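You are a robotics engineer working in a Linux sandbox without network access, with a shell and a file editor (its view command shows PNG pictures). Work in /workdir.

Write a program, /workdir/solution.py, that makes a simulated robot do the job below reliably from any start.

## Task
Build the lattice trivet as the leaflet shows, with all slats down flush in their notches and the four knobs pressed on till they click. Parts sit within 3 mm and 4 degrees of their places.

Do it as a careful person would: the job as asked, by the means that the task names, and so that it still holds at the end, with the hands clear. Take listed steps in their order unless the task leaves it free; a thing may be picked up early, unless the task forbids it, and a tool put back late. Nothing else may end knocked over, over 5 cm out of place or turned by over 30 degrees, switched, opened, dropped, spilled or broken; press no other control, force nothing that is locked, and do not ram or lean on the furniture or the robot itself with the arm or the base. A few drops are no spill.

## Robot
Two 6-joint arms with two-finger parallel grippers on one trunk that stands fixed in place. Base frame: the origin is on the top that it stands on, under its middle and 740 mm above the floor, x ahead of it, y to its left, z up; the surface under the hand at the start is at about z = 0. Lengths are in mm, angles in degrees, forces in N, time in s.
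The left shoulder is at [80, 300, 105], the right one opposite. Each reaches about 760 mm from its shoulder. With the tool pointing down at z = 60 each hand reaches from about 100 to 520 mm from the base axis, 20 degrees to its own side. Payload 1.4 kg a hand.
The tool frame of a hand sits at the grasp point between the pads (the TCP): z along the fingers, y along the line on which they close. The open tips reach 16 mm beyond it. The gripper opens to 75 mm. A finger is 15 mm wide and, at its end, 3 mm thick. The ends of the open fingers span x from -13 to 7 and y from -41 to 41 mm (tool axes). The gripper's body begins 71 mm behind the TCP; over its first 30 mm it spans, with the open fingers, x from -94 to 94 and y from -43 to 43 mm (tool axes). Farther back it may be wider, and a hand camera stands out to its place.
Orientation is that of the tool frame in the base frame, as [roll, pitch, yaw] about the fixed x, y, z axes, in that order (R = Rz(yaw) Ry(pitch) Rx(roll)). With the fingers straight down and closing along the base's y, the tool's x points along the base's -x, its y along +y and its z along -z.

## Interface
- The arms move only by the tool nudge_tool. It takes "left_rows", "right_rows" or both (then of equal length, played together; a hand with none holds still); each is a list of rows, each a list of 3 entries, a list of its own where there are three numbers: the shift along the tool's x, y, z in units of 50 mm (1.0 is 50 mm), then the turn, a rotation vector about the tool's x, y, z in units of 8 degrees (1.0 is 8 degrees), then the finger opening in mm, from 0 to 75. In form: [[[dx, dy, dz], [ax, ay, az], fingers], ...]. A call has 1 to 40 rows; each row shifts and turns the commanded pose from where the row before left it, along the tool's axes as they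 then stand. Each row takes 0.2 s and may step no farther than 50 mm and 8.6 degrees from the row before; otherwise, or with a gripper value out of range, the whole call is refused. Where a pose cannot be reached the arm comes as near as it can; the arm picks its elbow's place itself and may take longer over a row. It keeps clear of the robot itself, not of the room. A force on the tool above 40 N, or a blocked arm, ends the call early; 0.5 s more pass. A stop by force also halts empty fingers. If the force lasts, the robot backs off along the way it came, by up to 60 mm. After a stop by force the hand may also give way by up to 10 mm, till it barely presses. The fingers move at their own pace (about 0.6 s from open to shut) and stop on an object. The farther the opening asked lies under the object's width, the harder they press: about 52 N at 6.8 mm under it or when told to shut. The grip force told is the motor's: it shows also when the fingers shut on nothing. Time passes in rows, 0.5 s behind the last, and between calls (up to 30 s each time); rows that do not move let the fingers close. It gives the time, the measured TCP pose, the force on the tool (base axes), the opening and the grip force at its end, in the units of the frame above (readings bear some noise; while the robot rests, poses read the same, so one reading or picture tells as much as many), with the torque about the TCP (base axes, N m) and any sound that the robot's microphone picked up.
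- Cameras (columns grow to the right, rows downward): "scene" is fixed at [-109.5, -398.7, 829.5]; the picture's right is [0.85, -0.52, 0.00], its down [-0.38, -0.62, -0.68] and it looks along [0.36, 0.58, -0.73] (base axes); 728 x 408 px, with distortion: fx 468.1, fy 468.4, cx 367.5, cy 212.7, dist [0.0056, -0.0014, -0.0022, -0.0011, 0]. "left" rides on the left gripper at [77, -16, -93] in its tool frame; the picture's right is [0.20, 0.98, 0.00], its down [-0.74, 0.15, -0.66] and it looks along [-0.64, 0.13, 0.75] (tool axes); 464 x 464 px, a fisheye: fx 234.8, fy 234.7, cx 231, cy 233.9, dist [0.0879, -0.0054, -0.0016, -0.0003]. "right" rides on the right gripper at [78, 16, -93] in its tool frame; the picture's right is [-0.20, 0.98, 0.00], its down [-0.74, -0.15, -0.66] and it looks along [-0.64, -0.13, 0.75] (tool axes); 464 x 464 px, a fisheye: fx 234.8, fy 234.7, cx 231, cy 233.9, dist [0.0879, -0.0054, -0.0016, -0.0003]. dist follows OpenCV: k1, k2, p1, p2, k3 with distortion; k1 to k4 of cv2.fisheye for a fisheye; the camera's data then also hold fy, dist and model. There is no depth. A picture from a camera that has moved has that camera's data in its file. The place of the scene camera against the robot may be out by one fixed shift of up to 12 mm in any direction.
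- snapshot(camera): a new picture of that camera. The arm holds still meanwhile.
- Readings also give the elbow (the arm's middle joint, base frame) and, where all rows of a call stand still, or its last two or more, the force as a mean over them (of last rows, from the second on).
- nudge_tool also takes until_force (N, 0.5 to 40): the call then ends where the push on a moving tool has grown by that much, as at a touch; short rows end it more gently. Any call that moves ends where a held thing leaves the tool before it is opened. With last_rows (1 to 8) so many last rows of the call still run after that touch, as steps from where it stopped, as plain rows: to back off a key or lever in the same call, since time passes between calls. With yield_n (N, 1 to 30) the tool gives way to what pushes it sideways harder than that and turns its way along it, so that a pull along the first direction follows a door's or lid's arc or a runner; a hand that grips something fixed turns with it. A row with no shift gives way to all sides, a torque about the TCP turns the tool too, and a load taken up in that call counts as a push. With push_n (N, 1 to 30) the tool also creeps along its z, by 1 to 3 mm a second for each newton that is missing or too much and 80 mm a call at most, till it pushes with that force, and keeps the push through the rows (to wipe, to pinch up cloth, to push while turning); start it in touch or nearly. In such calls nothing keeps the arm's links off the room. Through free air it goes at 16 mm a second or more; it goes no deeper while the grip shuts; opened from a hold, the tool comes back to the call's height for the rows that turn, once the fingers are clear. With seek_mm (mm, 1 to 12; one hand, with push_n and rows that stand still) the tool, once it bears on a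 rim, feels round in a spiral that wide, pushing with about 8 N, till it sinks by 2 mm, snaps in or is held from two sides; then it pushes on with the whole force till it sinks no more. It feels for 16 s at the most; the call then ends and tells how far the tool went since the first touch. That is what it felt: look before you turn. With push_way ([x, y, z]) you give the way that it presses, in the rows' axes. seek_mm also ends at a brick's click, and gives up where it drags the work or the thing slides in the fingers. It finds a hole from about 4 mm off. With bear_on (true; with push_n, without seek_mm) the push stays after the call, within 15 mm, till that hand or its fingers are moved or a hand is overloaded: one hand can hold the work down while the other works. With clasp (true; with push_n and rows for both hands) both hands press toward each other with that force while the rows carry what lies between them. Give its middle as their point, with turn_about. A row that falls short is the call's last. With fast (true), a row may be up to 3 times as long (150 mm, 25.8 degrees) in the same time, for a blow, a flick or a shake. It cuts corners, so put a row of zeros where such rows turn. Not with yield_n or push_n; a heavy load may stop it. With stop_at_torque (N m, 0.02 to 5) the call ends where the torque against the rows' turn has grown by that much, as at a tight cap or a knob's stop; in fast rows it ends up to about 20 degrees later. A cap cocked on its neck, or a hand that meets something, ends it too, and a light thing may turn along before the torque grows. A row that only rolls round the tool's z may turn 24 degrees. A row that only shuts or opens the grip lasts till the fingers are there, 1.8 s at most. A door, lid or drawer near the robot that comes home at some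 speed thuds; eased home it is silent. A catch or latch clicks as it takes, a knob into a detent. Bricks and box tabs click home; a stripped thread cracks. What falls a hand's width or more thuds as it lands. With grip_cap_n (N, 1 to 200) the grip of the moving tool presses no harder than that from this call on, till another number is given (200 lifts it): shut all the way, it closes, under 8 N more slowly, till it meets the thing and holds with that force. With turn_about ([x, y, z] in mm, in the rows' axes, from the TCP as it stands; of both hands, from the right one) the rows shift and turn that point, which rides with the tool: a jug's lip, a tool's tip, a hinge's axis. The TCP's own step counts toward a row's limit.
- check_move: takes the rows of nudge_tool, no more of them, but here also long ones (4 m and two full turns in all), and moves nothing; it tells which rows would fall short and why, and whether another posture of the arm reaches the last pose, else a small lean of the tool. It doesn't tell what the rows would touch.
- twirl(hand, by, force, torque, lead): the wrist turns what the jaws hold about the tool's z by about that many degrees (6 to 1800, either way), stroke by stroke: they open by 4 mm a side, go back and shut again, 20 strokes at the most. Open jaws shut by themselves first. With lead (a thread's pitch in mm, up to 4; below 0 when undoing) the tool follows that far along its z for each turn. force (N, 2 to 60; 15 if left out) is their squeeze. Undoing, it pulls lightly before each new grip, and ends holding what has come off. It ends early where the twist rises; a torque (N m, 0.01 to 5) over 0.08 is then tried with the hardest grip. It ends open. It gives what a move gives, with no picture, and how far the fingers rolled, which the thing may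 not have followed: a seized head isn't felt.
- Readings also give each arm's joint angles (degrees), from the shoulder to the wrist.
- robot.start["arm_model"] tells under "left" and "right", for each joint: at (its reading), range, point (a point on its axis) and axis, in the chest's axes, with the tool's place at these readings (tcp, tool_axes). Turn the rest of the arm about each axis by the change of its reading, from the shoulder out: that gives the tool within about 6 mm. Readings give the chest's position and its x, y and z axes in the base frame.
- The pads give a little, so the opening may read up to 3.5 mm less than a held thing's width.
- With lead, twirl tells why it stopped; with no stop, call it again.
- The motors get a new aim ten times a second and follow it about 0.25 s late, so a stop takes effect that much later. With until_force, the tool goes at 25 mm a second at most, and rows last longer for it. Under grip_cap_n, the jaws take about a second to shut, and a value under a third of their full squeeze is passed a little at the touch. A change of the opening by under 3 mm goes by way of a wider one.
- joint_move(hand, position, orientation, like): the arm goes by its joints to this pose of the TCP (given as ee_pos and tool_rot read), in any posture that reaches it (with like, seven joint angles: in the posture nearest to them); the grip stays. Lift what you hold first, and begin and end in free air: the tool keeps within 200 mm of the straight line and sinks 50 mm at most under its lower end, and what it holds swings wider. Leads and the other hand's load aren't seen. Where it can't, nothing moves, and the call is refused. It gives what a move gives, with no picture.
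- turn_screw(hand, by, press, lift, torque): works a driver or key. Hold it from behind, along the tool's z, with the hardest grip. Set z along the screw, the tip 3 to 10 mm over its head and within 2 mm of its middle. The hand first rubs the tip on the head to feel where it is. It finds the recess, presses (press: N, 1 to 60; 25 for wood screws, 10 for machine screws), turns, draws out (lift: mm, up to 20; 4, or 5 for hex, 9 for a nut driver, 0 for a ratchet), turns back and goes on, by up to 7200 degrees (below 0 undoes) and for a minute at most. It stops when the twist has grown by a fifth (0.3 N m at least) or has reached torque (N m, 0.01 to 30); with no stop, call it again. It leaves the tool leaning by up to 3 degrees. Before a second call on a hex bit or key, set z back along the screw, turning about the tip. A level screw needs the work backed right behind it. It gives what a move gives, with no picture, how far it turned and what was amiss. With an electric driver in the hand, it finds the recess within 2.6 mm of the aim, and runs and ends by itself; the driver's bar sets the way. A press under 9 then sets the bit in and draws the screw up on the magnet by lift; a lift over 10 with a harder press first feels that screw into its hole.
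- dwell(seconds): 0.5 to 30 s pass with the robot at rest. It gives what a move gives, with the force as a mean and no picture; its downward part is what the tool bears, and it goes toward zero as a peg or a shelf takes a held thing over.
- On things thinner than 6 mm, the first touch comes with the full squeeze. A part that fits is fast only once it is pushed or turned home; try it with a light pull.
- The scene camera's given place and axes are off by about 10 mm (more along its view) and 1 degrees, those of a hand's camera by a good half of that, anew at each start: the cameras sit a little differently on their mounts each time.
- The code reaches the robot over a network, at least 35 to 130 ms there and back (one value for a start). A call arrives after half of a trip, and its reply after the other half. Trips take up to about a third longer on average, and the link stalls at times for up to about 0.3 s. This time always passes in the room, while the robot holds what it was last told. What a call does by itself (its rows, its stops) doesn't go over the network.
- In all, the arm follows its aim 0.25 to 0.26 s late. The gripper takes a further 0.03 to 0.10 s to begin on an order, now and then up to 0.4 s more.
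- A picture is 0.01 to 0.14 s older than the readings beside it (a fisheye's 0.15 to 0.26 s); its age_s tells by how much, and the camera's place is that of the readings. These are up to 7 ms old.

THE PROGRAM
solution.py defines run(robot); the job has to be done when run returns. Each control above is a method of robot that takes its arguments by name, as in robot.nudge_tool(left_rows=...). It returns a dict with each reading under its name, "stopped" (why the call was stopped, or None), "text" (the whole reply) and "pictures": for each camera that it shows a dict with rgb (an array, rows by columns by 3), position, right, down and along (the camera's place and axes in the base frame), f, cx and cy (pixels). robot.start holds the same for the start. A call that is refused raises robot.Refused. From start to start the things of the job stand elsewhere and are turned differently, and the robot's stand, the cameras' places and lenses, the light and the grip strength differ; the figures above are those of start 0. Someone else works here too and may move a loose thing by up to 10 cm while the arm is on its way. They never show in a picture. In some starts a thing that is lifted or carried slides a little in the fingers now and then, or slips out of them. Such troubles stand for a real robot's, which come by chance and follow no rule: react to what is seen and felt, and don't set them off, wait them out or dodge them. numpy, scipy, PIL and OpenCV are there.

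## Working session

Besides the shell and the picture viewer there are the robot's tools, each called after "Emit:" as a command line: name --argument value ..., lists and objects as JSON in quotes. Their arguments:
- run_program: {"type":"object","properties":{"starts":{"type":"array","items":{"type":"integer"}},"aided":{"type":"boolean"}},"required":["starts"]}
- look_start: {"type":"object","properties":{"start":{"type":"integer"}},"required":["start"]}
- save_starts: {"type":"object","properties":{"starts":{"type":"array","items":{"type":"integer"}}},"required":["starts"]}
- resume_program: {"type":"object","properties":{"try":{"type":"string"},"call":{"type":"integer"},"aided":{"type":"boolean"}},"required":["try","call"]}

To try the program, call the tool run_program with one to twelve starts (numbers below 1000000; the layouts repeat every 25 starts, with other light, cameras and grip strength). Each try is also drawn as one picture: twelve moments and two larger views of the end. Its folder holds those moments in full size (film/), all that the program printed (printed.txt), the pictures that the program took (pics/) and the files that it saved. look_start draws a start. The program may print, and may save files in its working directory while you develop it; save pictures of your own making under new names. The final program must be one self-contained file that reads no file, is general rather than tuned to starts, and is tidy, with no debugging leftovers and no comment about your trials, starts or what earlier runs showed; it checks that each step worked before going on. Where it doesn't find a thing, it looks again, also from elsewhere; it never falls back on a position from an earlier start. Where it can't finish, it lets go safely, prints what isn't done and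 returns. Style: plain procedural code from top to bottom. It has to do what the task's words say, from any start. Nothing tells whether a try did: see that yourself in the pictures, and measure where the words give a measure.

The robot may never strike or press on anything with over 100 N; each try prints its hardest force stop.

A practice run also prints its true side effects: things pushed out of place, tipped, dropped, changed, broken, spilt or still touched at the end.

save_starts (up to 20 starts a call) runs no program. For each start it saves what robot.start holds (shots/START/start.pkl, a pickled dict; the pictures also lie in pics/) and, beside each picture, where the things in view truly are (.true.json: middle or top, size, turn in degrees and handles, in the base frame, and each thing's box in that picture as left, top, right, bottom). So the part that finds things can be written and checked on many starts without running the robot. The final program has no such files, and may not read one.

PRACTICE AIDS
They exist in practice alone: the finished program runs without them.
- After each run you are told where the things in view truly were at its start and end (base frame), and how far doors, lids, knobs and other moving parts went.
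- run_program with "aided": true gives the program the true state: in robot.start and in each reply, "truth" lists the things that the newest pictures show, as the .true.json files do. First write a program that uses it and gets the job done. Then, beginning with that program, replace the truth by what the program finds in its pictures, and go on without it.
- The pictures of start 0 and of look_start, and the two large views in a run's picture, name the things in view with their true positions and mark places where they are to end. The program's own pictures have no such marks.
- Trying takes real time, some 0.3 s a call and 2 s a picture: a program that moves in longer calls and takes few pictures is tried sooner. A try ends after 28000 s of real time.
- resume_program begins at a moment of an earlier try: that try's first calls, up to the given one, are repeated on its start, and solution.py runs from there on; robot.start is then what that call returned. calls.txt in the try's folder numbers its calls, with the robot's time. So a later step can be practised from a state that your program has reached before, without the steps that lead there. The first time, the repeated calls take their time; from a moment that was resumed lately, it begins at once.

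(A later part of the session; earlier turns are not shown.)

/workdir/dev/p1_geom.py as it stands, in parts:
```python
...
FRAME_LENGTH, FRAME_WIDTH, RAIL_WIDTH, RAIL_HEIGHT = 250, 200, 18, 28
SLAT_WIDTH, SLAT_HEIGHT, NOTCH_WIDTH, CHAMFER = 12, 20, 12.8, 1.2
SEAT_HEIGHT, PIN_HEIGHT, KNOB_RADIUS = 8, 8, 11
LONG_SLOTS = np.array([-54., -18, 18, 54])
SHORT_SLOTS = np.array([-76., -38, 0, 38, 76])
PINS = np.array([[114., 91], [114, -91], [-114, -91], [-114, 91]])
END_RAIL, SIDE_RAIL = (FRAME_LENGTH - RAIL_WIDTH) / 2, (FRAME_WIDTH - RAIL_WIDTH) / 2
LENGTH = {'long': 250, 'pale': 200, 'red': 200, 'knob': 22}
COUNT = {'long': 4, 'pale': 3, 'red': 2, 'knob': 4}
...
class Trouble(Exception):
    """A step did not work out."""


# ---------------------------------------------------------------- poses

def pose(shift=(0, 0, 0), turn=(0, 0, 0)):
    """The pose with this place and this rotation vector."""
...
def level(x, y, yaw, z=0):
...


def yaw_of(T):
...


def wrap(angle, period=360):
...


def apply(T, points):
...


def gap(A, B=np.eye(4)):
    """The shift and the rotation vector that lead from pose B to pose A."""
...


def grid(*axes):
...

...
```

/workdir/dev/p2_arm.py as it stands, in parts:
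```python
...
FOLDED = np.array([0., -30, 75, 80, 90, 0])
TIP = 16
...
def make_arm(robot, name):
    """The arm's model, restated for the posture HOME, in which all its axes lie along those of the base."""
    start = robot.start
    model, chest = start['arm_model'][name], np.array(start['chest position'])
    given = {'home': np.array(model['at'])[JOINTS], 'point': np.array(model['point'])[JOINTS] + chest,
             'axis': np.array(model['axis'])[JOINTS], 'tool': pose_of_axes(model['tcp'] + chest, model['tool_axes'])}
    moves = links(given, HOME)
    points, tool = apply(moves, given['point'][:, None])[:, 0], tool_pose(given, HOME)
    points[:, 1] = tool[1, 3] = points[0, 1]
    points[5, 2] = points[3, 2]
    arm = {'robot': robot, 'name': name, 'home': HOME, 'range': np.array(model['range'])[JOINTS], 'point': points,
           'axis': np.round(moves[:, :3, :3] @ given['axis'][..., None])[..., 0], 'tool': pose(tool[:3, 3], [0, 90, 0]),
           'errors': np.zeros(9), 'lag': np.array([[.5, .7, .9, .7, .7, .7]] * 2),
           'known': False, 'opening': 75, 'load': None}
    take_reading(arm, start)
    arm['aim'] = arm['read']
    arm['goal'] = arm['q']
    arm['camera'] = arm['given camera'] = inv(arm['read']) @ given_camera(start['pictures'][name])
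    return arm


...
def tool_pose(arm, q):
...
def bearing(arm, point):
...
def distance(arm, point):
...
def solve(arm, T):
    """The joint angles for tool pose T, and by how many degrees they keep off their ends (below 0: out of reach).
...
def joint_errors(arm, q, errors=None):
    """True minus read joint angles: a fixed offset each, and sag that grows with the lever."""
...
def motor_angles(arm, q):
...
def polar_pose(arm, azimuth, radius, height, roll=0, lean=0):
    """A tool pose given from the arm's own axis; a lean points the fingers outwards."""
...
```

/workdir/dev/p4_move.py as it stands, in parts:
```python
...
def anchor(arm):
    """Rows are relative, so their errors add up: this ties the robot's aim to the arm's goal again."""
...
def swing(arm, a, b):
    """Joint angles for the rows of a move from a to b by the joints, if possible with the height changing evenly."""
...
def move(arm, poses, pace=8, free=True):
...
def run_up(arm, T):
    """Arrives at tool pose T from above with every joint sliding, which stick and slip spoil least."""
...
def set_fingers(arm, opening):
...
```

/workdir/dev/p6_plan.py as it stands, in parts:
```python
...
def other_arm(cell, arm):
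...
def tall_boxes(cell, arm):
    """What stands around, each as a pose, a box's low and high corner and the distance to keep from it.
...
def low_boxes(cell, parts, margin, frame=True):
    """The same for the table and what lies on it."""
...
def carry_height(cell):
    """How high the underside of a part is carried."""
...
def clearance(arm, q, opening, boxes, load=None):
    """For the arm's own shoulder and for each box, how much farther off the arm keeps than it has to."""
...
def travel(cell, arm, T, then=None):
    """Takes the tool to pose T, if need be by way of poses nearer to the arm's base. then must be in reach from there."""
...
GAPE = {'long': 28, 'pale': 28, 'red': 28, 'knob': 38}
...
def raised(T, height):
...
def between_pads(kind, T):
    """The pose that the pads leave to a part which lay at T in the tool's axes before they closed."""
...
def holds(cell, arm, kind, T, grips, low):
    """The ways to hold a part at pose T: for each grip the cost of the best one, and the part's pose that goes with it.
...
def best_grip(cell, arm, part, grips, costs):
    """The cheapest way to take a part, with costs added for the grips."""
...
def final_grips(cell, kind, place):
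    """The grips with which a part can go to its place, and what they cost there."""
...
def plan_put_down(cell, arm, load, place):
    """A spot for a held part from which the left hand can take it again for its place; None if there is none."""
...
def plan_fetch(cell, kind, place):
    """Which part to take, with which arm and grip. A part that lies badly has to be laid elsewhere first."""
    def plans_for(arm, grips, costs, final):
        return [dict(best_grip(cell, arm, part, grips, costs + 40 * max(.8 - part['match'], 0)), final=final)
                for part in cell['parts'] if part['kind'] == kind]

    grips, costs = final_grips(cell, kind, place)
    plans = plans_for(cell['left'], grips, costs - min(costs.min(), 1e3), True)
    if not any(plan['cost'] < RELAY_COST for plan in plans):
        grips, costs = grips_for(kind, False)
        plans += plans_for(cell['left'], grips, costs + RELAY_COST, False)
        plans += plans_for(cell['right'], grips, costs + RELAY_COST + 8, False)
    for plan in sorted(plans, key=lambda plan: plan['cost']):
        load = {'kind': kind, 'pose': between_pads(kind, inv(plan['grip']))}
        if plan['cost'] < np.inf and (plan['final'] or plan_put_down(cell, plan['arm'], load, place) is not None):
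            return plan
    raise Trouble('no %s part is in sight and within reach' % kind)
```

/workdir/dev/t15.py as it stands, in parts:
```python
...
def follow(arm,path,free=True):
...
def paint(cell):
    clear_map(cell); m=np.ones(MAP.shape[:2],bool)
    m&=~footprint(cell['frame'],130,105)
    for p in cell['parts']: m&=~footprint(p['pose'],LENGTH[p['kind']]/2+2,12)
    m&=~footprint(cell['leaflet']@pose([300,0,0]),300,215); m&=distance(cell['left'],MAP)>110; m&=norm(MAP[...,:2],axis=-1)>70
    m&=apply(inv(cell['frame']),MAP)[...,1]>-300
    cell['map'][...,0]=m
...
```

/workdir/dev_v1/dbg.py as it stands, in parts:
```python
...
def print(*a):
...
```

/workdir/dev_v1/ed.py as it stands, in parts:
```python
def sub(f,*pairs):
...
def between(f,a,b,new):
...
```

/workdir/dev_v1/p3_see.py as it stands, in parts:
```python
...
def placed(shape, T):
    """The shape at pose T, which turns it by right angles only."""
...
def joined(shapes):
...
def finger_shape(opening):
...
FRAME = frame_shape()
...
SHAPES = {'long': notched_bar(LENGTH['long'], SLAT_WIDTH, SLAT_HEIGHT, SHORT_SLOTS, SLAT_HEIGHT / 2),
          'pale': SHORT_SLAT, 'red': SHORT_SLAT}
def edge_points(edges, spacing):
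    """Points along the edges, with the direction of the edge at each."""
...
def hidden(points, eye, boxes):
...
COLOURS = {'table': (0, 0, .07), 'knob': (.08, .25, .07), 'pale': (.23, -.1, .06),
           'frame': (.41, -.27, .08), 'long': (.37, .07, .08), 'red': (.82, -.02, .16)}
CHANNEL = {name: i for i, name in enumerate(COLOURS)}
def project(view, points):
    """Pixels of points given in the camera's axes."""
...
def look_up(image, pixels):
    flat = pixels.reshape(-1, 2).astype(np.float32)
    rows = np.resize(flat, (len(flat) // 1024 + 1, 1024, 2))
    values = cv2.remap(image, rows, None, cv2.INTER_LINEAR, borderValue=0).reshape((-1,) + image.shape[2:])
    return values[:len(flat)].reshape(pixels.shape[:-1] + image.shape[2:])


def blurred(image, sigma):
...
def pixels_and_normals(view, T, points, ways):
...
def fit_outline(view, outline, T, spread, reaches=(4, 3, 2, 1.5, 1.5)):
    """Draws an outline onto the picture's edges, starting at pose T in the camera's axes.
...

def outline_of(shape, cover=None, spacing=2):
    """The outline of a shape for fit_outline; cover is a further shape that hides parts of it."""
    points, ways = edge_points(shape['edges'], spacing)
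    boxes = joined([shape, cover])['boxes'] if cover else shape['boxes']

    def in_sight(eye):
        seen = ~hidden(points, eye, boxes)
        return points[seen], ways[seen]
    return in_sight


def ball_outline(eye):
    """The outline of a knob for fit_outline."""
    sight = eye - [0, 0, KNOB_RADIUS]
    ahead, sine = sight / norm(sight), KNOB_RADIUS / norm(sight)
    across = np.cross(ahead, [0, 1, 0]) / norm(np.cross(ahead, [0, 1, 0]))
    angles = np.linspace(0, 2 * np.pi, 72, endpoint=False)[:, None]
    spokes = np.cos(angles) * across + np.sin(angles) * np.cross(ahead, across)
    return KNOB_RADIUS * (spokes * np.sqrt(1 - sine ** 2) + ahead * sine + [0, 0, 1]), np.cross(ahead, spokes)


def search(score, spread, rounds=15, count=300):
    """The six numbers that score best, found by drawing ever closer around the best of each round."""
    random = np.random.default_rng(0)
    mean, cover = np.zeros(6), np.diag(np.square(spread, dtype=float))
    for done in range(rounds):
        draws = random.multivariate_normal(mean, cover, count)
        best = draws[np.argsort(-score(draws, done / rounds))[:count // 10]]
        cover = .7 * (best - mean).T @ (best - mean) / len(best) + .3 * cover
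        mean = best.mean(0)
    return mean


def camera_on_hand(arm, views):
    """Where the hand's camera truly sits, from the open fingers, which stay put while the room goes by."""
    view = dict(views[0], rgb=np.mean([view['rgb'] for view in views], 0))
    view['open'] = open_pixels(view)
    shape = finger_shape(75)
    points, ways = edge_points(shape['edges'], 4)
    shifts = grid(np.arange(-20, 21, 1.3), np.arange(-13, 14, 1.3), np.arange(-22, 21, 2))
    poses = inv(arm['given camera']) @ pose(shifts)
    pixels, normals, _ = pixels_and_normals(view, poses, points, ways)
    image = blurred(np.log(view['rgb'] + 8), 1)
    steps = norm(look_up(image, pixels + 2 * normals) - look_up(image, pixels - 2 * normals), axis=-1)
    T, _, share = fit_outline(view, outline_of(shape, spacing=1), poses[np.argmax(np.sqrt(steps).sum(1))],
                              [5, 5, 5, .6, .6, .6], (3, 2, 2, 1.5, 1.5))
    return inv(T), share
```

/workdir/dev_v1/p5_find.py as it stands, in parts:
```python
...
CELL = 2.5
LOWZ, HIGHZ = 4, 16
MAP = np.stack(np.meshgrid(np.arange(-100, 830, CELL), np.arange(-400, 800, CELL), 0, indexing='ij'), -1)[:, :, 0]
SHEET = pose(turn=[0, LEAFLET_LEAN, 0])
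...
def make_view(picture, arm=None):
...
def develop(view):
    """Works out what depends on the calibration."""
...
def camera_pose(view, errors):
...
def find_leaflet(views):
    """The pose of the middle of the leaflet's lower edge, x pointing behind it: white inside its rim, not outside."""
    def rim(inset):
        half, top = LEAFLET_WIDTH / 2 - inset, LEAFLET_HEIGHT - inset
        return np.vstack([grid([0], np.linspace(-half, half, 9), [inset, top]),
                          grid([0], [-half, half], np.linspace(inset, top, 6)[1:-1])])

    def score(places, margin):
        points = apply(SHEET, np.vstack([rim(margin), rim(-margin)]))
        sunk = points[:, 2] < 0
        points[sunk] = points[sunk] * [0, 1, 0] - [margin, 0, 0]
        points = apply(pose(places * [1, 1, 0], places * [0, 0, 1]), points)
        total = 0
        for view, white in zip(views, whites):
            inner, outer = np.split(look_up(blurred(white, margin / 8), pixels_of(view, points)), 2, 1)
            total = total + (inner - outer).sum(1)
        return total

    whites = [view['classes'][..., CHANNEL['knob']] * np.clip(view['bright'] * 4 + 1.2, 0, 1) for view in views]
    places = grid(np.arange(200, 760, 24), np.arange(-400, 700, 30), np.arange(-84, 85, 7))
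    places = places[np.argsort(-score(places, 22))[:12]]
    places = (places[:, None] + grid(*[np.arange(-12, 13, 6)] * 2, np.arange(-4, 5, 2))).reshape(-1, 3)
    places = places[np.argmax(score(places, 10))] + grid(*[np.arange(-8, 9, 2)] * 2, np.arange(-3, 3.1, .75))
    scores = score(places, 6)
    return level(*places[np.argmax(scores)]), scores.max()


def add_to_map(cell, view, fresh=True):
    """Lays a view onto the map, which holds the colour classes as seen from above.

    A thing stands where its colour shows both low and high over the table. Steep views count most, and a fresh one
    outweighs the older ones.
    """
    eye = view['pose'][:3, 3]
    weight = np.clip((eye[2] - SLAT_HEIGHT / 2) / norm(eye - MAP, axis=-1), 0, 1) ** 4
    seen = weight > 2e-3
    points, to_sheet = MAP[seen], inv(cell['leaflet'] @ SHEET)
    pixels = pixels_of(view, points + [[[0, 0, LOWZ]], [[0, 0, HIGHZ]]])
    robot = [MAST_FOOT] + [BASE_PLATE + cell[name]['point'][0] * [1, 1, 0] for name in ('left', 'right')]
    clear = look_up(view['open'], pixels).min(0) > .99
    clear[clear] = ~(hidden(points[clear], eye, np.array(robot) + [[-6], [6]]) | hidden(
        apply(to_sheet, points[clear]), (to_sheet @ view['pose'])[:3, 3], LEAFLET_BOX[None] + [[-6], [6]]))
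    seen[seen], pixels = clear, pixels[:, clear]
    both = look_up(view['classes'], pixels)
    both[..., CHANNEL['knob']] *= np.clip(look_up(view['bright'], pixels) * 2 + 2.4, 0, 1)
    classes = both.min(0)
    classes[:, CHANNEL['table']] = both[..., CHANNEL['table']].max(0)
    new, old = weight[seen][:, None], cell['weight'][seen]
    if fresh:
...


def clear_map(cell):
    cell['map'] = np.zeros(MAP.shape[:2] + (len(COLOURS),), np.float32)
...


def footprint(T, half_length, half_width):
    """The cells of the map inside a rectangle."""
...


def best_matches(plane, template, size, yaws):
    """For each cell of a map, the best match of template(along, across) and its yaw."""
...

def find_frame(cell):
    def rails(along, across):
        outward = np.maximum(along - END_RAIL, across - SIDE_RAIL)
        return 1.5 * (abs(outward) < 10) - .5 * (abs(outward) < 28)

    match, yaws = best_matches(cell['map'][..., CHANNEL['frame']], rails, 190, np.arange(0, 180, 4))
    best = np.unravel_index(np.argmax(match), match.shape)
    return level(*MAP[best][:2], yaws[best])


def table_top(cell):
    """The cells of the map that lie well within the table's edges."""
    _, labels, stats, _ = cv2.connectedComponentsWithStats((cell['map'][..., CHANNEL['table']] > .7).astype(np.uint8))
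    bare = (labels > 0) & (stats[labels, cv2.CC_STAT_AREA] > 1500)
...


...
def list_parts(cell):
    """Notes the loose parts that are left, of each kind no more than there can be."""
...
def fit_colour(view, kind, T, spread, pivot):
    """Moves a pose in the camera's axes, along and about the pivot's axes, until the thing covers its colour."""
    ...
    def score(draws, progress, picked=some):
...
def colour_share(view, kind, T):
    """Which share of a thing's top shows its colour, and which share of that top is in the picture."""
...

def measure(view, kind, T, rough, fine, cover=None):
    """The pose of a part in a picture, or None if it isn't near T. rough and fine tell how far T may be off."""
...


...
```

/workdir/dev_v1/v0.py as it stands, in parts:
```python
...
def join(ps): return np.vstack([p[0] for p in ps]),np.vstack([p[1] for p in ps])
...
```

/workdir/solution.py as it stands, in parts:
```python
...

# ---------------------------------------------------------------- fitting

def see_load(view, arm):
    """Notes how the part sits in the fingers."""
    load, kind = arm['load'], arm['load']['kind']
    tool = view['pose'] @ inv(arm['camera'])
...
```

```bash
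cd /workdir; python3 - <<'E'
exec(open('dev/ed.py').read())
sub('p1_geom.py',('''    """A step did not work out."""
''','''    """A step did not work out."""


class Lost(Trouble):
    """A thing is not where it was seen last."""
'''))
sub('p6_plan.py',("raise Trouble('no %s part is in sight","raise Lost('no %s part is in sight"))
between('p3_see.py','def outline_of','def ball_outline','''def outline_of(shape, cover=None, spacing=2):
    """The outline of a shape for fit_outline; cover is a further shape that hides parts of it."""
    points, ways = edge_points(shape['edges'], spacing)
    boxes = joined([shape, cover])['boxes'] if cover else shape['boxes']

    @cache
    def in_sight(*eye):
        seen = ~hidden(points, np.array(eye), boxes)
        return points[seen], ways[seen]
    return lambda eye: in_sight(*np.round(eye / 2) * 2)


''')
between('p3_see.py','def search','def search','''def part_outline(kind, cover=None):
    return ball_outline if kind == 'knob' else outline_of(SHAPES[kind], cover)


def best_on_edges(view, outline, poses):
    """The one of these poses at which an outline lies best on the picture's edges."""
    points, ways = outline(inv(poses).mean(0)[:3, 3])
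    shown = np.flatnonzero(look_up(view['open'], project(view, apply(poses.mean(0), points))) > .99)
    some = np.random.default_rng(0).permutation(shown)[:160]
    pixels, normals, _ = pixels_and_normals(view, poses, points[some], ways[some])
    image = blurred(np.log(view['rgb'] + 8.), 1)
    steps = norm(look_up(image, pixels + 1.5 * normals) - look_up(image, pixels - 1.5 * normals), axis=-1)
    return poses[np.argmax((np.sqrt(steps) * look_up(view['open'], pixels)).sum(1))]


def locate(view, outline, T, changes, spread):
    """fit_outline from T, or from one of these changes to it if that does clearly better."""
    other = best_on_edges(view, outline, T @ pose(changes[:, :3], changes[:, 3:]))
    first, second = fit_outline(view, outline, T, spread), fit_outline(view, outline, other, spread)
    return second if second[1] > 1.04 * first[1] else first


''')
between('p3_see.py','    shape = finger_shape(75)',None,'''    outline = outline_of(finger_shape(75), spacing=1)
    shifts = grid(np.arange(-20, 21, 1.3), np.arange(-13, 14, 1.3), np.arange(-22, 21, 2))
    T = best_on_edges(view, outline_of(finger_shape(75), spacing=4), inv(arm['given camera']) @ pose(shifts))
    T, _, share = fit_outline(view, outline, T, [5, 5, 5, .6, .6, .6], (3, 2, 2, 1.5, 1.5))
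    return inv(T), share
''')
sub('p3_see.py',("    flat = pixels.reshape(-1, 2).astype(np.float32)\n    rows = np.resize(flat, (len(flat) // 1024 + 1, 1024, 2))","    flat = pixels.reshape(-1, 2).astype(np.float32)\n    rows = np.resize(flat, (len(flat) // 1024 + 1, 1024, 2))"))
sub('p5_find.py',("LOWZ, HIGHZ = 4, 16\n",""),("[[[0, 0, LOWZ]], [[0, 0, HIGHZ]]]","[[[0, 0, 6]], [[0, 0, 14]]]"))
between('p5_find.py','def measure',None,'''def measure(view, kind, T, rough, fine):
    """The pose of a loose part in a picture, or None if it isn't near T. rough and fine tell how far T may be off."""
    T = inv(view['pose']) @ T
    T, hits, share = fit_outline(view, part_outline(kind), fit_colour(view, kind, T, rough, T), fine)
    colour, seen = colour_share(view, kind, T)
    good = hits > 12 and share > .35 and colour > .4 and seen > .15
    return view['pose'] @ T if good else None


def trivet_shape(cell):
    return joined([FRAME] + [placed(SHAPES[kind], place) for kind, place in cell['built'] if kind != 'knob'])


def calibrate(cell, arm, views, doubt):
    """Fits the arm's joint errors to views of the resting frame, whose place is known within doubt, and gives that place."""
    seen, outline = [], outline_of(trivet_shape(cell), spacing=3)
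    for view in views:
        T = inv(view['pose']) @ cell['frame']
        if look_up(view['open'], project(view, apply(T, FRAME['edges'][:, 0]))).mean() > .4:
            T = fit_colour(view, 'frame', T, [8, 8, 8, 3, 3, 3], np.eye(4))
            T, hits, share = fit_outline(view, outline, T, [9, 9, 9, 3, 3, 3])
            if share > .45 and hits > 200:
                seen.append((view, T))
    if len(seen) < 2:
        raise Lost('the %s camera does not show the frame' % arm['name'])

    def misses(x):
        place = cell['frame'] @ level(*x[9:])
        gaps = [gap(camera_pose(view, x[:9]), place @ inv(T)) * [1, 1, 1, 3, 3, 3] for view, T in seen]
        return np.concatenate([*gaps, x[:9] / [1, 2, 2, 2, 2, 2, 1.5, 1.5, 1.5], x[9:] / doubt])
    best = least_squares(misses, np.r_[arm['errors'], 0, 0, 0], loss='soft_l1', f_scale=2)
    angles = motor_angles(arm, arm['goal'])
    arm['errors'] = best.x[:9]
    arm['goal'] = angles + joint_errors(arm, angles)
    for view in views:
        view['pose'] = camera_pose(view, arm['errors'])
    return cell['frame'] @ level(*best.x[9:])
''')
between('p5_find.py','def find_frame','def table_top','''def find_frame(cell):
    """Notes where the map shows the frame; of its two like ends, the one that was its front stays so."""
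    def rails(along, across):
        outward = np.maximum(along - END_RAIL, across - SIDE_RAIL)
        return 1.5 * (abs(outward) < 10) - .5 * (abs(outward) < 28)

    before = 0 if cell['frame'] is None else yaw_of(cell['frame'])
    match, yaws = best_matches(cell['map'][..., CHANNEL['frame']], rails, 190, before + np.arange(-88, 90, 4))
    best = np.unravel_index(np.argmax(match), match.shape)
    cell['frame'] = level(*MAP[best][:2], yaws[best])


''')
E
cat > dev/p7_steps.py <<'E'
# ---------------------------------------------------------------- looking round

def snapshot(arm):
    return make_view(arm['robot'].snapshot(camera=arm['name'])['pictures'][arm['name']], arm)


def without_load(view):
    """The view with the held part blanked out."""
    load, mask = view['arm']['load'], view['open'].copy()
    if load:
        half = LENGTH[load['kind']] / 2 + 2
        side = max(SLAT_WIDTH / 2, (half - 2) * (load['kind'] == 'knob')) + 1
        corners = grid(np.linspace(-half, half, 26), [-side, side], [-1, SLAT_HEIGHT + 2])
        pixels = project(view, apply(inv(view['arm']['camera']) @ load['pose'], corners)).round().astype(np.int32)
        for first in range(0, len(pixels) - 4, 4):
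            cv2.fillConvexPoly(mask, cv2.convexHull(pixels[first:first + 8]), 0)
    return dict(view, open=mask, classes=view['classes'] * mask[..., None])


def look(cell, arm):
    """A new picture from a hand, which also brings the map and the list of parts up to date."""
    view = snapshot(arm)
    add_to_map(cell, without_load(view))
    list_parts(cell)
    return view


def fold(cell, arm):
    if abs(arm['goal'] - FOLDED).max() > 8:
        travel(cell, arm, tool_pose(arm, FOLDED))


def tour(cell, arm):
    """Pictures from all round an arm's base, each time from other places."""
    stops = {'left': [(100, 0), (70, 0), (50, -80), (40, 0), (10, 0), (-20, 0), (-30, 80), (-45, 0), (-70, 0)],
             'right': [(10, 0), (33, 0), (50, -20), (68, 0), (62, 45)]}[arm['name']]
    fold(cell, other_arm(cell, arm))
    turn, farther, lean = [(0, 0, 0), (-14, 75, 14), (7, -40, 0)][arm['tours'] % 3]
    arm['tours'] += 1
    arm['opening'], views = 75, []
    for azimuth, roll in stops:
        T = polar_pose(arm, azimuth + turn, (260 if roll else 285) + farther, 150, roll, lean)
        q, spare = solve(arm, T)
        if spare > 0 and clearance(arm, q, 75, tall_boxes(cell, arm)).min() > 18:
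            with suppress(Trouble):
                travel(cell, arm, T)
                views.append(snapshot(arm))
    return views


def survey(cell, arm):
    """Maps what is round an arm and learns how its joints err; the first time also where its camera sits."""
    views, leading = tour(cell, arm), arm is cell['left']
    if len(views) < 3:
        raise Lost('the %s hand cannot look round' % arm['name'])
    if not arm['known']:
        camera, share = camera_on_hand(arm, views)
        if share < .6:
            raise Lost('the %s camera does not show its fingers' % arm['name'])
        arm['camera'] = camera
        for view in views:
            develop(view)
    if leading:
        redraw_map(cell, views, .001)
        find_frame(cell)
    frame = calibrate(cell, arm, views, 20 if leading else 6)
    if leading:
        cell['frame'], cell['leaflet'] = frame, find_leaflet(views)
    redraw_map(cell, views, .001 if leading else .03)
    arm['known'], cell['duds'] = True, []
    list_parts(cell)


def see_frame(cell, view):
    """The frame's pose as a view shows it."""
    outline, view = outline_of(trivet_shape(cell), spacing=3), without_load(view)
    changes = grid(*[np.arange(-9, 10, 1.5)] * 2, [-2, 2], [0], [0], np.arange(-3, 4))
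    for moved in (False, True):
        if moved:
            add_to_map(cell, view)
            find_frame(cell)
        T, hits, share = locate(view, outline, inv(view['pose']) @ cell['frame'], changes, [4, 4, 3, 1, 1, 2])
        if hits > 100 and share > .45:
            T = view['pose'] @ T
            cell['frame'] = level(*T[:2, 3], yaw_of(T))
            return T
    raise Lost('the frame is not where it was')


def see_load(view):
    """The held part's pose; also notes how it sits in the fingers, in which it may have slid."""
    arm = view['arm']
    load, knob = arm['load'], arm['load']['kind'] == 'knob'
    slides = grid(np.arange(-9, 10, 1.5), [0], np.arange(-9, 10, 1.5), [0], [0] if knob else np.arange(-8, 9, 2), [0])
    T, hits, share = locate(view, part_outline(load['kind']), inv(arm['camera']) @ between_pads(load['kind'], load['pose']),
                            slides, [1.5, .7, 1.5, .001, .001, .001] if knob else [2, .7, 2, .4, 1.5, .6])
    if hits < 15 or share < .35:
        raise Trouble('the part is not in the fingers as it should be')
    load['pose'] = arm['camera'] @ T
    return view['pose'] @ T


# ---------------------------------------------------------------- taking and putting down

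def over(cell, T):
    """A part's pose lifted to the carrying height."""
    return raised(T, carry_height(cell) - T[2, 3])


def holding(arm, kind):
    return -4.5 < arm['width'] - (2 * KNOB_RADIUS if kind == 'knob' else SLAT_WIDTH) < 1.5


def rise(cell, arm):
    """Straight up, till the fingertips or the load are at the carrying height."""
    T = tool_pose(arm, arm['goal'])
    low = (T @ (arm['load']['pose'] if arm['load'] else pose([0, 0, TIP + 4])))[2, 3]
    if low < carry_height(cell) - 5:
        move(arm, [raised(T, carry_height(cell) - low)], 10)


def take(cell, plan, view):
    """Closes in on the part under the hand and lifts it."""
    arm, kind, grip = plan['arm'], plan['part']['kind'], plan['grip']
    turn, T = kind != 'knob', plan['pose']
    if view is not None:
        T = measure(view, kind, T, [6, 4 if turn else 6, 0, 0, 0, 2 * turn], [3, 3, 2, *np.multiply([.5, .5, 1], turn + .001)])
    if T is None:
        cell['duds'].append(plan['pose'])
        list_parts(cell)
        raise Trouble('what looked like a %s part is none' % kind)
    if view is not None:
        move(arm, [raised(T, 26) @ grip])
        T = measure(snapshot(arm), kind, T, [3, 2, 0, 0, 0, turn], [2, 2, 2, *np.multiply([.5, .5, 1], turn + .001)])
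    if T is None:
        raise Trouble('the %s part has gone' % kind)
    move(arm, [raised(T, 22) @ grip, T @ grip], 6)
    before = arm['pose']
    set_fingers(arm, 0)
    if not holding(arm, kind):
        raise Trouble('the fingers closed to %.1f mm' % arm['width'])
    arm['load'] = {'kind': kind, 'pose': between_pads(kind, inv(before) @ T)}
    cell['parts'] = [part for part in cell['parts'] if part is not plan['part']]
    cell['map'][footprint(T, LENGTH[kind] / 2 + 6, 14)] = np.eye(len(COLOURS))[CHANNEL['table']]
    move(arm, [raised(T, 15) @ grip, over(cell, T) @ grip], 9)


def let_go(cell, arm):
    set_fingers(arm, GAPE[arm['load']['kind']] if arm['load'] else max(arm['width'] + 16, GAPE['long']))
    arm['load'] = None
    rise(cell, arm)


def put_down(cell, arm, place):
    """Lays the held part on the table, where the left hand can take it well for its place."""
    for _ in range(4):
        T = plan_put_down(cell, arm, arm['load'], place)
        if T is None:
            raise Trouble('there is no free spot on the table')
        grip = inv(arm['load']['pose'])
        if norm(gap(over(cell, T) @ grip, arm['pose'])[:3]) < 12:
            break
        travel(cell, arm, over(cell, T) @ grip, T @ grip)
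        with suppress(Trouble):
            see_load(look(cell, arm))
    move(arm, [over(cell, T) @ grip, raised(T, 10) @ grip], 10)
    move(arm, [raised(T, -2.5) @ grip], 3, False)
    part = {'kind': arm['load']['kind'], 'pose': T, 'match': 1}
    let_go(cell, arm)
    look(cell, arm)
    return part


def fetch(cell, kind, place):
    """Gets a part of this kind into the left hand, held so that it can go to its place."""
    view = None
    for _ in range(12):
        plan = plan_fetch(cell, kind, place)
        arm = plan['arm']
        if not arm['known']:
            survey(cell, arm)
            continue
        fold(cell, other_arm(cell, arm))
        above = over(cell, plan['pose']) @ plan['grip']
        way = gap(above, arm['pose'])
        if view is None or view['arm'] is not arm or norm(way[:3]) > 25 or norm(way[3:]) > 20:
            arm['opening'] = GAPE[kind]
            travel(cell, arm, above, plan['pose'] @ plan['grip'])
            view = look(cell, arm)
            continue
        take(cell, plan, view)
        if plan['final']:
            return
        put_down(cell, arm, place)
        view = None
    raise Trouble('no %s part could be taken' % kind)


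# ---------------------------------------------------------------- fitting

def see_both(cell, place):
    """The held part's place in the frame, and how far off that the part is, in the place's axes."""
    view = snapshot(cell['left'])
    held = see_load(view)
    target = see_frame(cell, view) @ place
    return target, gap(inv(target) @ held)


def at_ends(kind, miss):
    """How far a part is off its place at the worse of its ends: across and upwards."""
    lever = np.radians(LENGTH[kind] / 2) * (kind != 'knob')
    return abs(miss[1]) + lever * abs(miss[5]), miss[2] + lever * abs(miss[4])


def bring(arm, target, shifts, pace=3):
    """Moves the held part through these shifts from its place, where it may touch."""
    return move(arm, target @ pose(shifts) @ inv(arm['load']['pose']), pace, False)


def height_over(arm, target):
    return (inv(target) @ arm['pose'] @ arm['load']['pose'])[2, 3]


def carry_over(cell, place):
    """Carries the held part to over its place, and gives that place turned as suits the hand."""
    arm = cell['left']
    grip = inv(arm['load']['pose'])
    (cost,), (T,) = holds(cell, arm, arm['load']['kind'], cell['frame'] @ place, grip[None], low_boxes(cell, [], 1, False))
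    if cost == np.inf:
        raise Trouble('the part cannot reach its place as it is held')
    travel(cell, arm, over(cell, T) @ grip, T @ grip)
    anchor(arm)
    return inv(cell['frame']) @ T


def line_up(cell, place, rim):
    """Holds the part a little over the rim of its place till it is in line with it."""
    arm = cell['left']
    kind = arm['load']['kind']
    for tries in range(10):
        target, miss = see_both(cell, place)
        slack = .7 + .08 * tries
        if rim + 1.5 < miss[2] < rim + 9 and at_ends(kind, miss)[0] < slack and abs(miss[0]) < slack * ALONG_SLACK[kind]:
            return target
        if norm(miss[:2]) > 20:
            raise Trouble('the frame has been moved')
        run_up(arm, target @ pose([0, 0, rim + 5]) @ inv(arm['load']['pose']))
    raise Trouble('the %s part cannot be lined up' % kind)


def slide_into_line(cell, place, target, miss):
    """Slides a long slat along its notches till its ends are even with the frame, so that the short ones will fit."""
    aim = 0
    for tries in range(8):
        if abs(miss[0]) < .5 + .05 * tries:
            return
        aim -= .5 * miss[0] * (tries > 0)
        bring(cell['left'], target, [[aim - 7, 0, 4], [aim, 0, .5]], 2.2)
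        target, miss = see_both(cell, place)


def fit_slat(cell, place):
    """Lowers the held slat into its notches, deep enough to be let go."""
    arm = cell['left']
    kind = arm['load']['kind']
    for _ in range(4):
        target = line_up(cell, place, SLAT_HEIGHT)
        bring(arm, target, [[0, 0, SLAT_HEIGHT - 8]])
        if height_over(arm, target) < SLAT_HEIGHT - 3.5:
            bring(arm, target, [[0, 0, -3]])
        target, miss = see_both(cell, place)
        if 4 < at_ends(kind, miss)[1] < SLAT_HEIGHT - 5:
            bring(arm, target, [[-3, 0, 5], [3, 0, 3], [-2, 0, 0], [0, 0, -4]], 1.5)
            target, miss = see_both(cell, place)
            if at_ends(kind, miss)[1] > 4:
                bring(arm, target, [[0, 0, miss[2]]])
        if at_ends(kind, miss)[1] < SLAT_HEIGHT - 5:
            if kind == 'long':
                slide_into_line(cell, place, target, miss)
            return
        move(arm, [raised(arm['pose'], SLAT_HEIGHT + 9 - 2 * miss[2] + at_ends(kind, miss)[1])], 5, False)
    raise Trouble('the %s slat does not go into its notches' % kind)


def fit_knob(cell, place):
    """Sets the held knob on its pin and presses it till it clicks."""
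    arm = cell['left']
    for _ in range(4):
        target = line_up(cell, place, PIN_HEIGHT)
        bring(arm, target, [[0, 0, 0]], 2)
        if height_over(arm, target) < PIN_HEIGHT - 2.5:
            reply = bring(arm, target, [[0, 0, -24], [0, 0, -25], [0, 0, -1]])
            if 'click' in reply['text'] or height_over(arm, target) < 1:
                return
        bring(arm, target, [[0, 0, PIN_HEIGHT + 7]])
    raise Trouble('the knob does not go onto its pin')


def see_placed(cell, view, kind, place):
    """The pose of the part that sits at a place and how far it is off that, or None if none sits there."""
    target = see_frame(cell, view) @ place
    if kind == 'knob':
        outline, spread = ball_outline, [.3, .3, 2, .001, .001, .001]
        changes = grid([0], [0], np.arange(0, 9), [0], [0], [0])
    else:
        outline, spread = part_outline(kind, placed(trivet_shape(cell), inv(place).round())), [2, .3, 1, .3, .5, .15]
        changes = grid(np.arange(-4, 5), [0], np.arange(0, 15, 2), [0], np.arange(-4, 5), [0])
    T, _, share = locate(view, outline, inv(view['pose']) @ target, changes, spread)
    if share < .4 or colour_share(view, kind, T)[0] < .2:
        return None
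    return view['pose'] @ T, gap(inv(target) @ view['pose'] @ T)


def inspect(cell, kind, place):
    """Whether a part that was let go sits right at its place. One that sits badly is taken out again."""
    arm, T = cell['left'], cell['frame'] @ place
    grips, costs = final_grips(cell, kind, place)
    if norm(gap(arm['pose'], T)[:2]) > 60:
        plan = best_grip(cell, arm, {'kind': kind, 'pose': T}, grips, costs)
        arm['opening'] = GAPE[kind]
        travel(cell, arm, over(cell, plan['pose']) @ plan['grip'])
    seen = see_placed(cell, snapshot(arm), kind, place)
    if seen is None:
        return False
    T, miss = seen
    if at_ends(kind, miss)[1] < 2.5 and (kind != 'long' or abs(miss[0]) < 1):
        return True
    plan = best_grip(cell, arm, {'kind': kind, 'pose': T}, grips, costs)
    arm['opening'] = GAPE[kind]
    travel(cell, arm, over(cell, plan['pose']) @ plan['grip'])
    take(cell, plan, None)
    return False
E
cat > dev/p8_run.py <<'E'
# ---------------------------------------------------------------- the job

JOBS = ([('long', level(0, y, 0, SEAT_HEIGHT)) for y in LONG_SLOTS]
        + [('pale', level(x, 0, 90, SEAT_HEIGHT)) for x in SHORT_SLOTS[::2]]
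        + [('red', level(x, 0, 90, SEAT_HEIGHT)) for x in SHORT_SLOTS[1::2]]
        + [('knob', level(x, y, 0, RAIL_HEIGHT)) for x, y in PINS])


def set_up(robot):
    """Finds the leaflet in the first pictures and draws both hands away from it."""
    cell = {'left': make_arm(robot, 'left'), 'right': make_arm(robot, 'right'), 'frame': None, 'parts': [], 'built': [],
            'duds': [], 'map': np.zeros(MAP.shape[:2] + (len(COLOURS),), np.float32), 'weight': np.zeros(MAP.shape[:2] + (1,))}
    cell['leaflet'] = find_leaflet([make_view(picture, cell.get(name)) for name, picture in robot.start['pictures'].items()])
    for arm in (cell['right'], cell['left']):
        tcp = arm['pose'][:3, 3]
        azimuth = bearing(arm, tcp)
        drawn_in = polar_pose(arm, azimuth, min(distance(arm, tcp), 260), max(tcp[2], 150), wrap(yaw_of(arm['pose']) + 180 - azimuth))
        with suppress(Trouble):
            follow(arm, swing(arm, arm['goal'], solve(arm, drawn_in)[0]))
    return cell


def free_hands(cell, place):
    """Lifts the hands clear and lays down what they hold."""
    for arm in (cell['left'], cell['right']):
        if arm['load'] and not holding(arm, arm['load']['kind']):
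            arm['load'] = None
        if arm['load']:
            rise(cell, arm)
            put_down(cell, arm, place)
        elif arm['opening'] == 0 or arm['pose'][2, 3] < 100:
            let_go(cell, arm)
            look(cell, arm)


def build(cell, kind, place):
    """Brings one part to its place and checks it there. Tells whether that worked."""
    arm, released, trouble = cell['left'], False, None
    for _ in range(10):
        try:
            if trouble:
                free_hands(cell, place)
            if isinstance(trouble, Lost) or not arm['known']:
                survey(cell, arm)
                if not released and kind not in [part['kind'] for part in cell['parts']]:
                    survey(cell, cell['right'])
            trouble = None
            if not released:
                if not arm['load']:
                    fetch(cell, kind, place)
                (fit_knob if kind == 'knob' else fit_slat)(cell, carry_over(cell, place))
                released = True
                let_go(cell, arm)
            if inspect(cell, kind, place):
                cell['built'].append((kind, place))
                return True
            released = False
        except Trouble as error:
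            trouble, released = error, released and not arm['load']
            print('%s part: %s' % (kind, trouble))
    return False


def run(robot):
    cell = set_up(robot)
    for kind, place in JOBS:
        if not build(cell, kind, place):
            break
    with suppress(Trouble):
        free_hands(cell, place)
    with suppress(Trouble):
        fold(cell, cell['left'])
    left = [kind for kind, _ in JOBS[len(cell['built']):]]
    print('Not done: ' + ', '.join('%d %s' % (left.count(kind), kind) for kind in COUNT if kind in left) if left else 'The trivet is built.')
E
python3 - <<'E'
exec(open('/workdir/dev/ed.py').read())
between('p5_find.py','def clear_map','def footprint','''def redraw_map(cell, views, keep):
    """Lays views onto the map; what it showed before keeps no more than this weight."""
    cell['weight'] = np.minimum(cell['weight'], keep)
    for view in views:
        add_to_map(cell, view, False)


''')
sub('p5_find.py',("    scores = score(places, 6)\n    return level(*places[np.argmax(scores)]), scores.max()","    return level(*places[np.argmax(score(places, 6))])"))
sub('p2_arm.py',("'known': False,","'known': False, 'tours': 0,"))
sub('p7_steps.py',("# ---------------------------------------------------------------- fitting\n","# ---------------------------------------------------------------- fitting\n\nALONG_SLACK = {'long': 4, 'pale': 1.5, 'red': 1.5, 'knob': 1}\n\n"))
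sub('t15.py',("clear_map(cell);","cell['map']=np.zeros(MAP.shape[:2]+(6,),np.float32);"))
E
```

```text
(no output)
```

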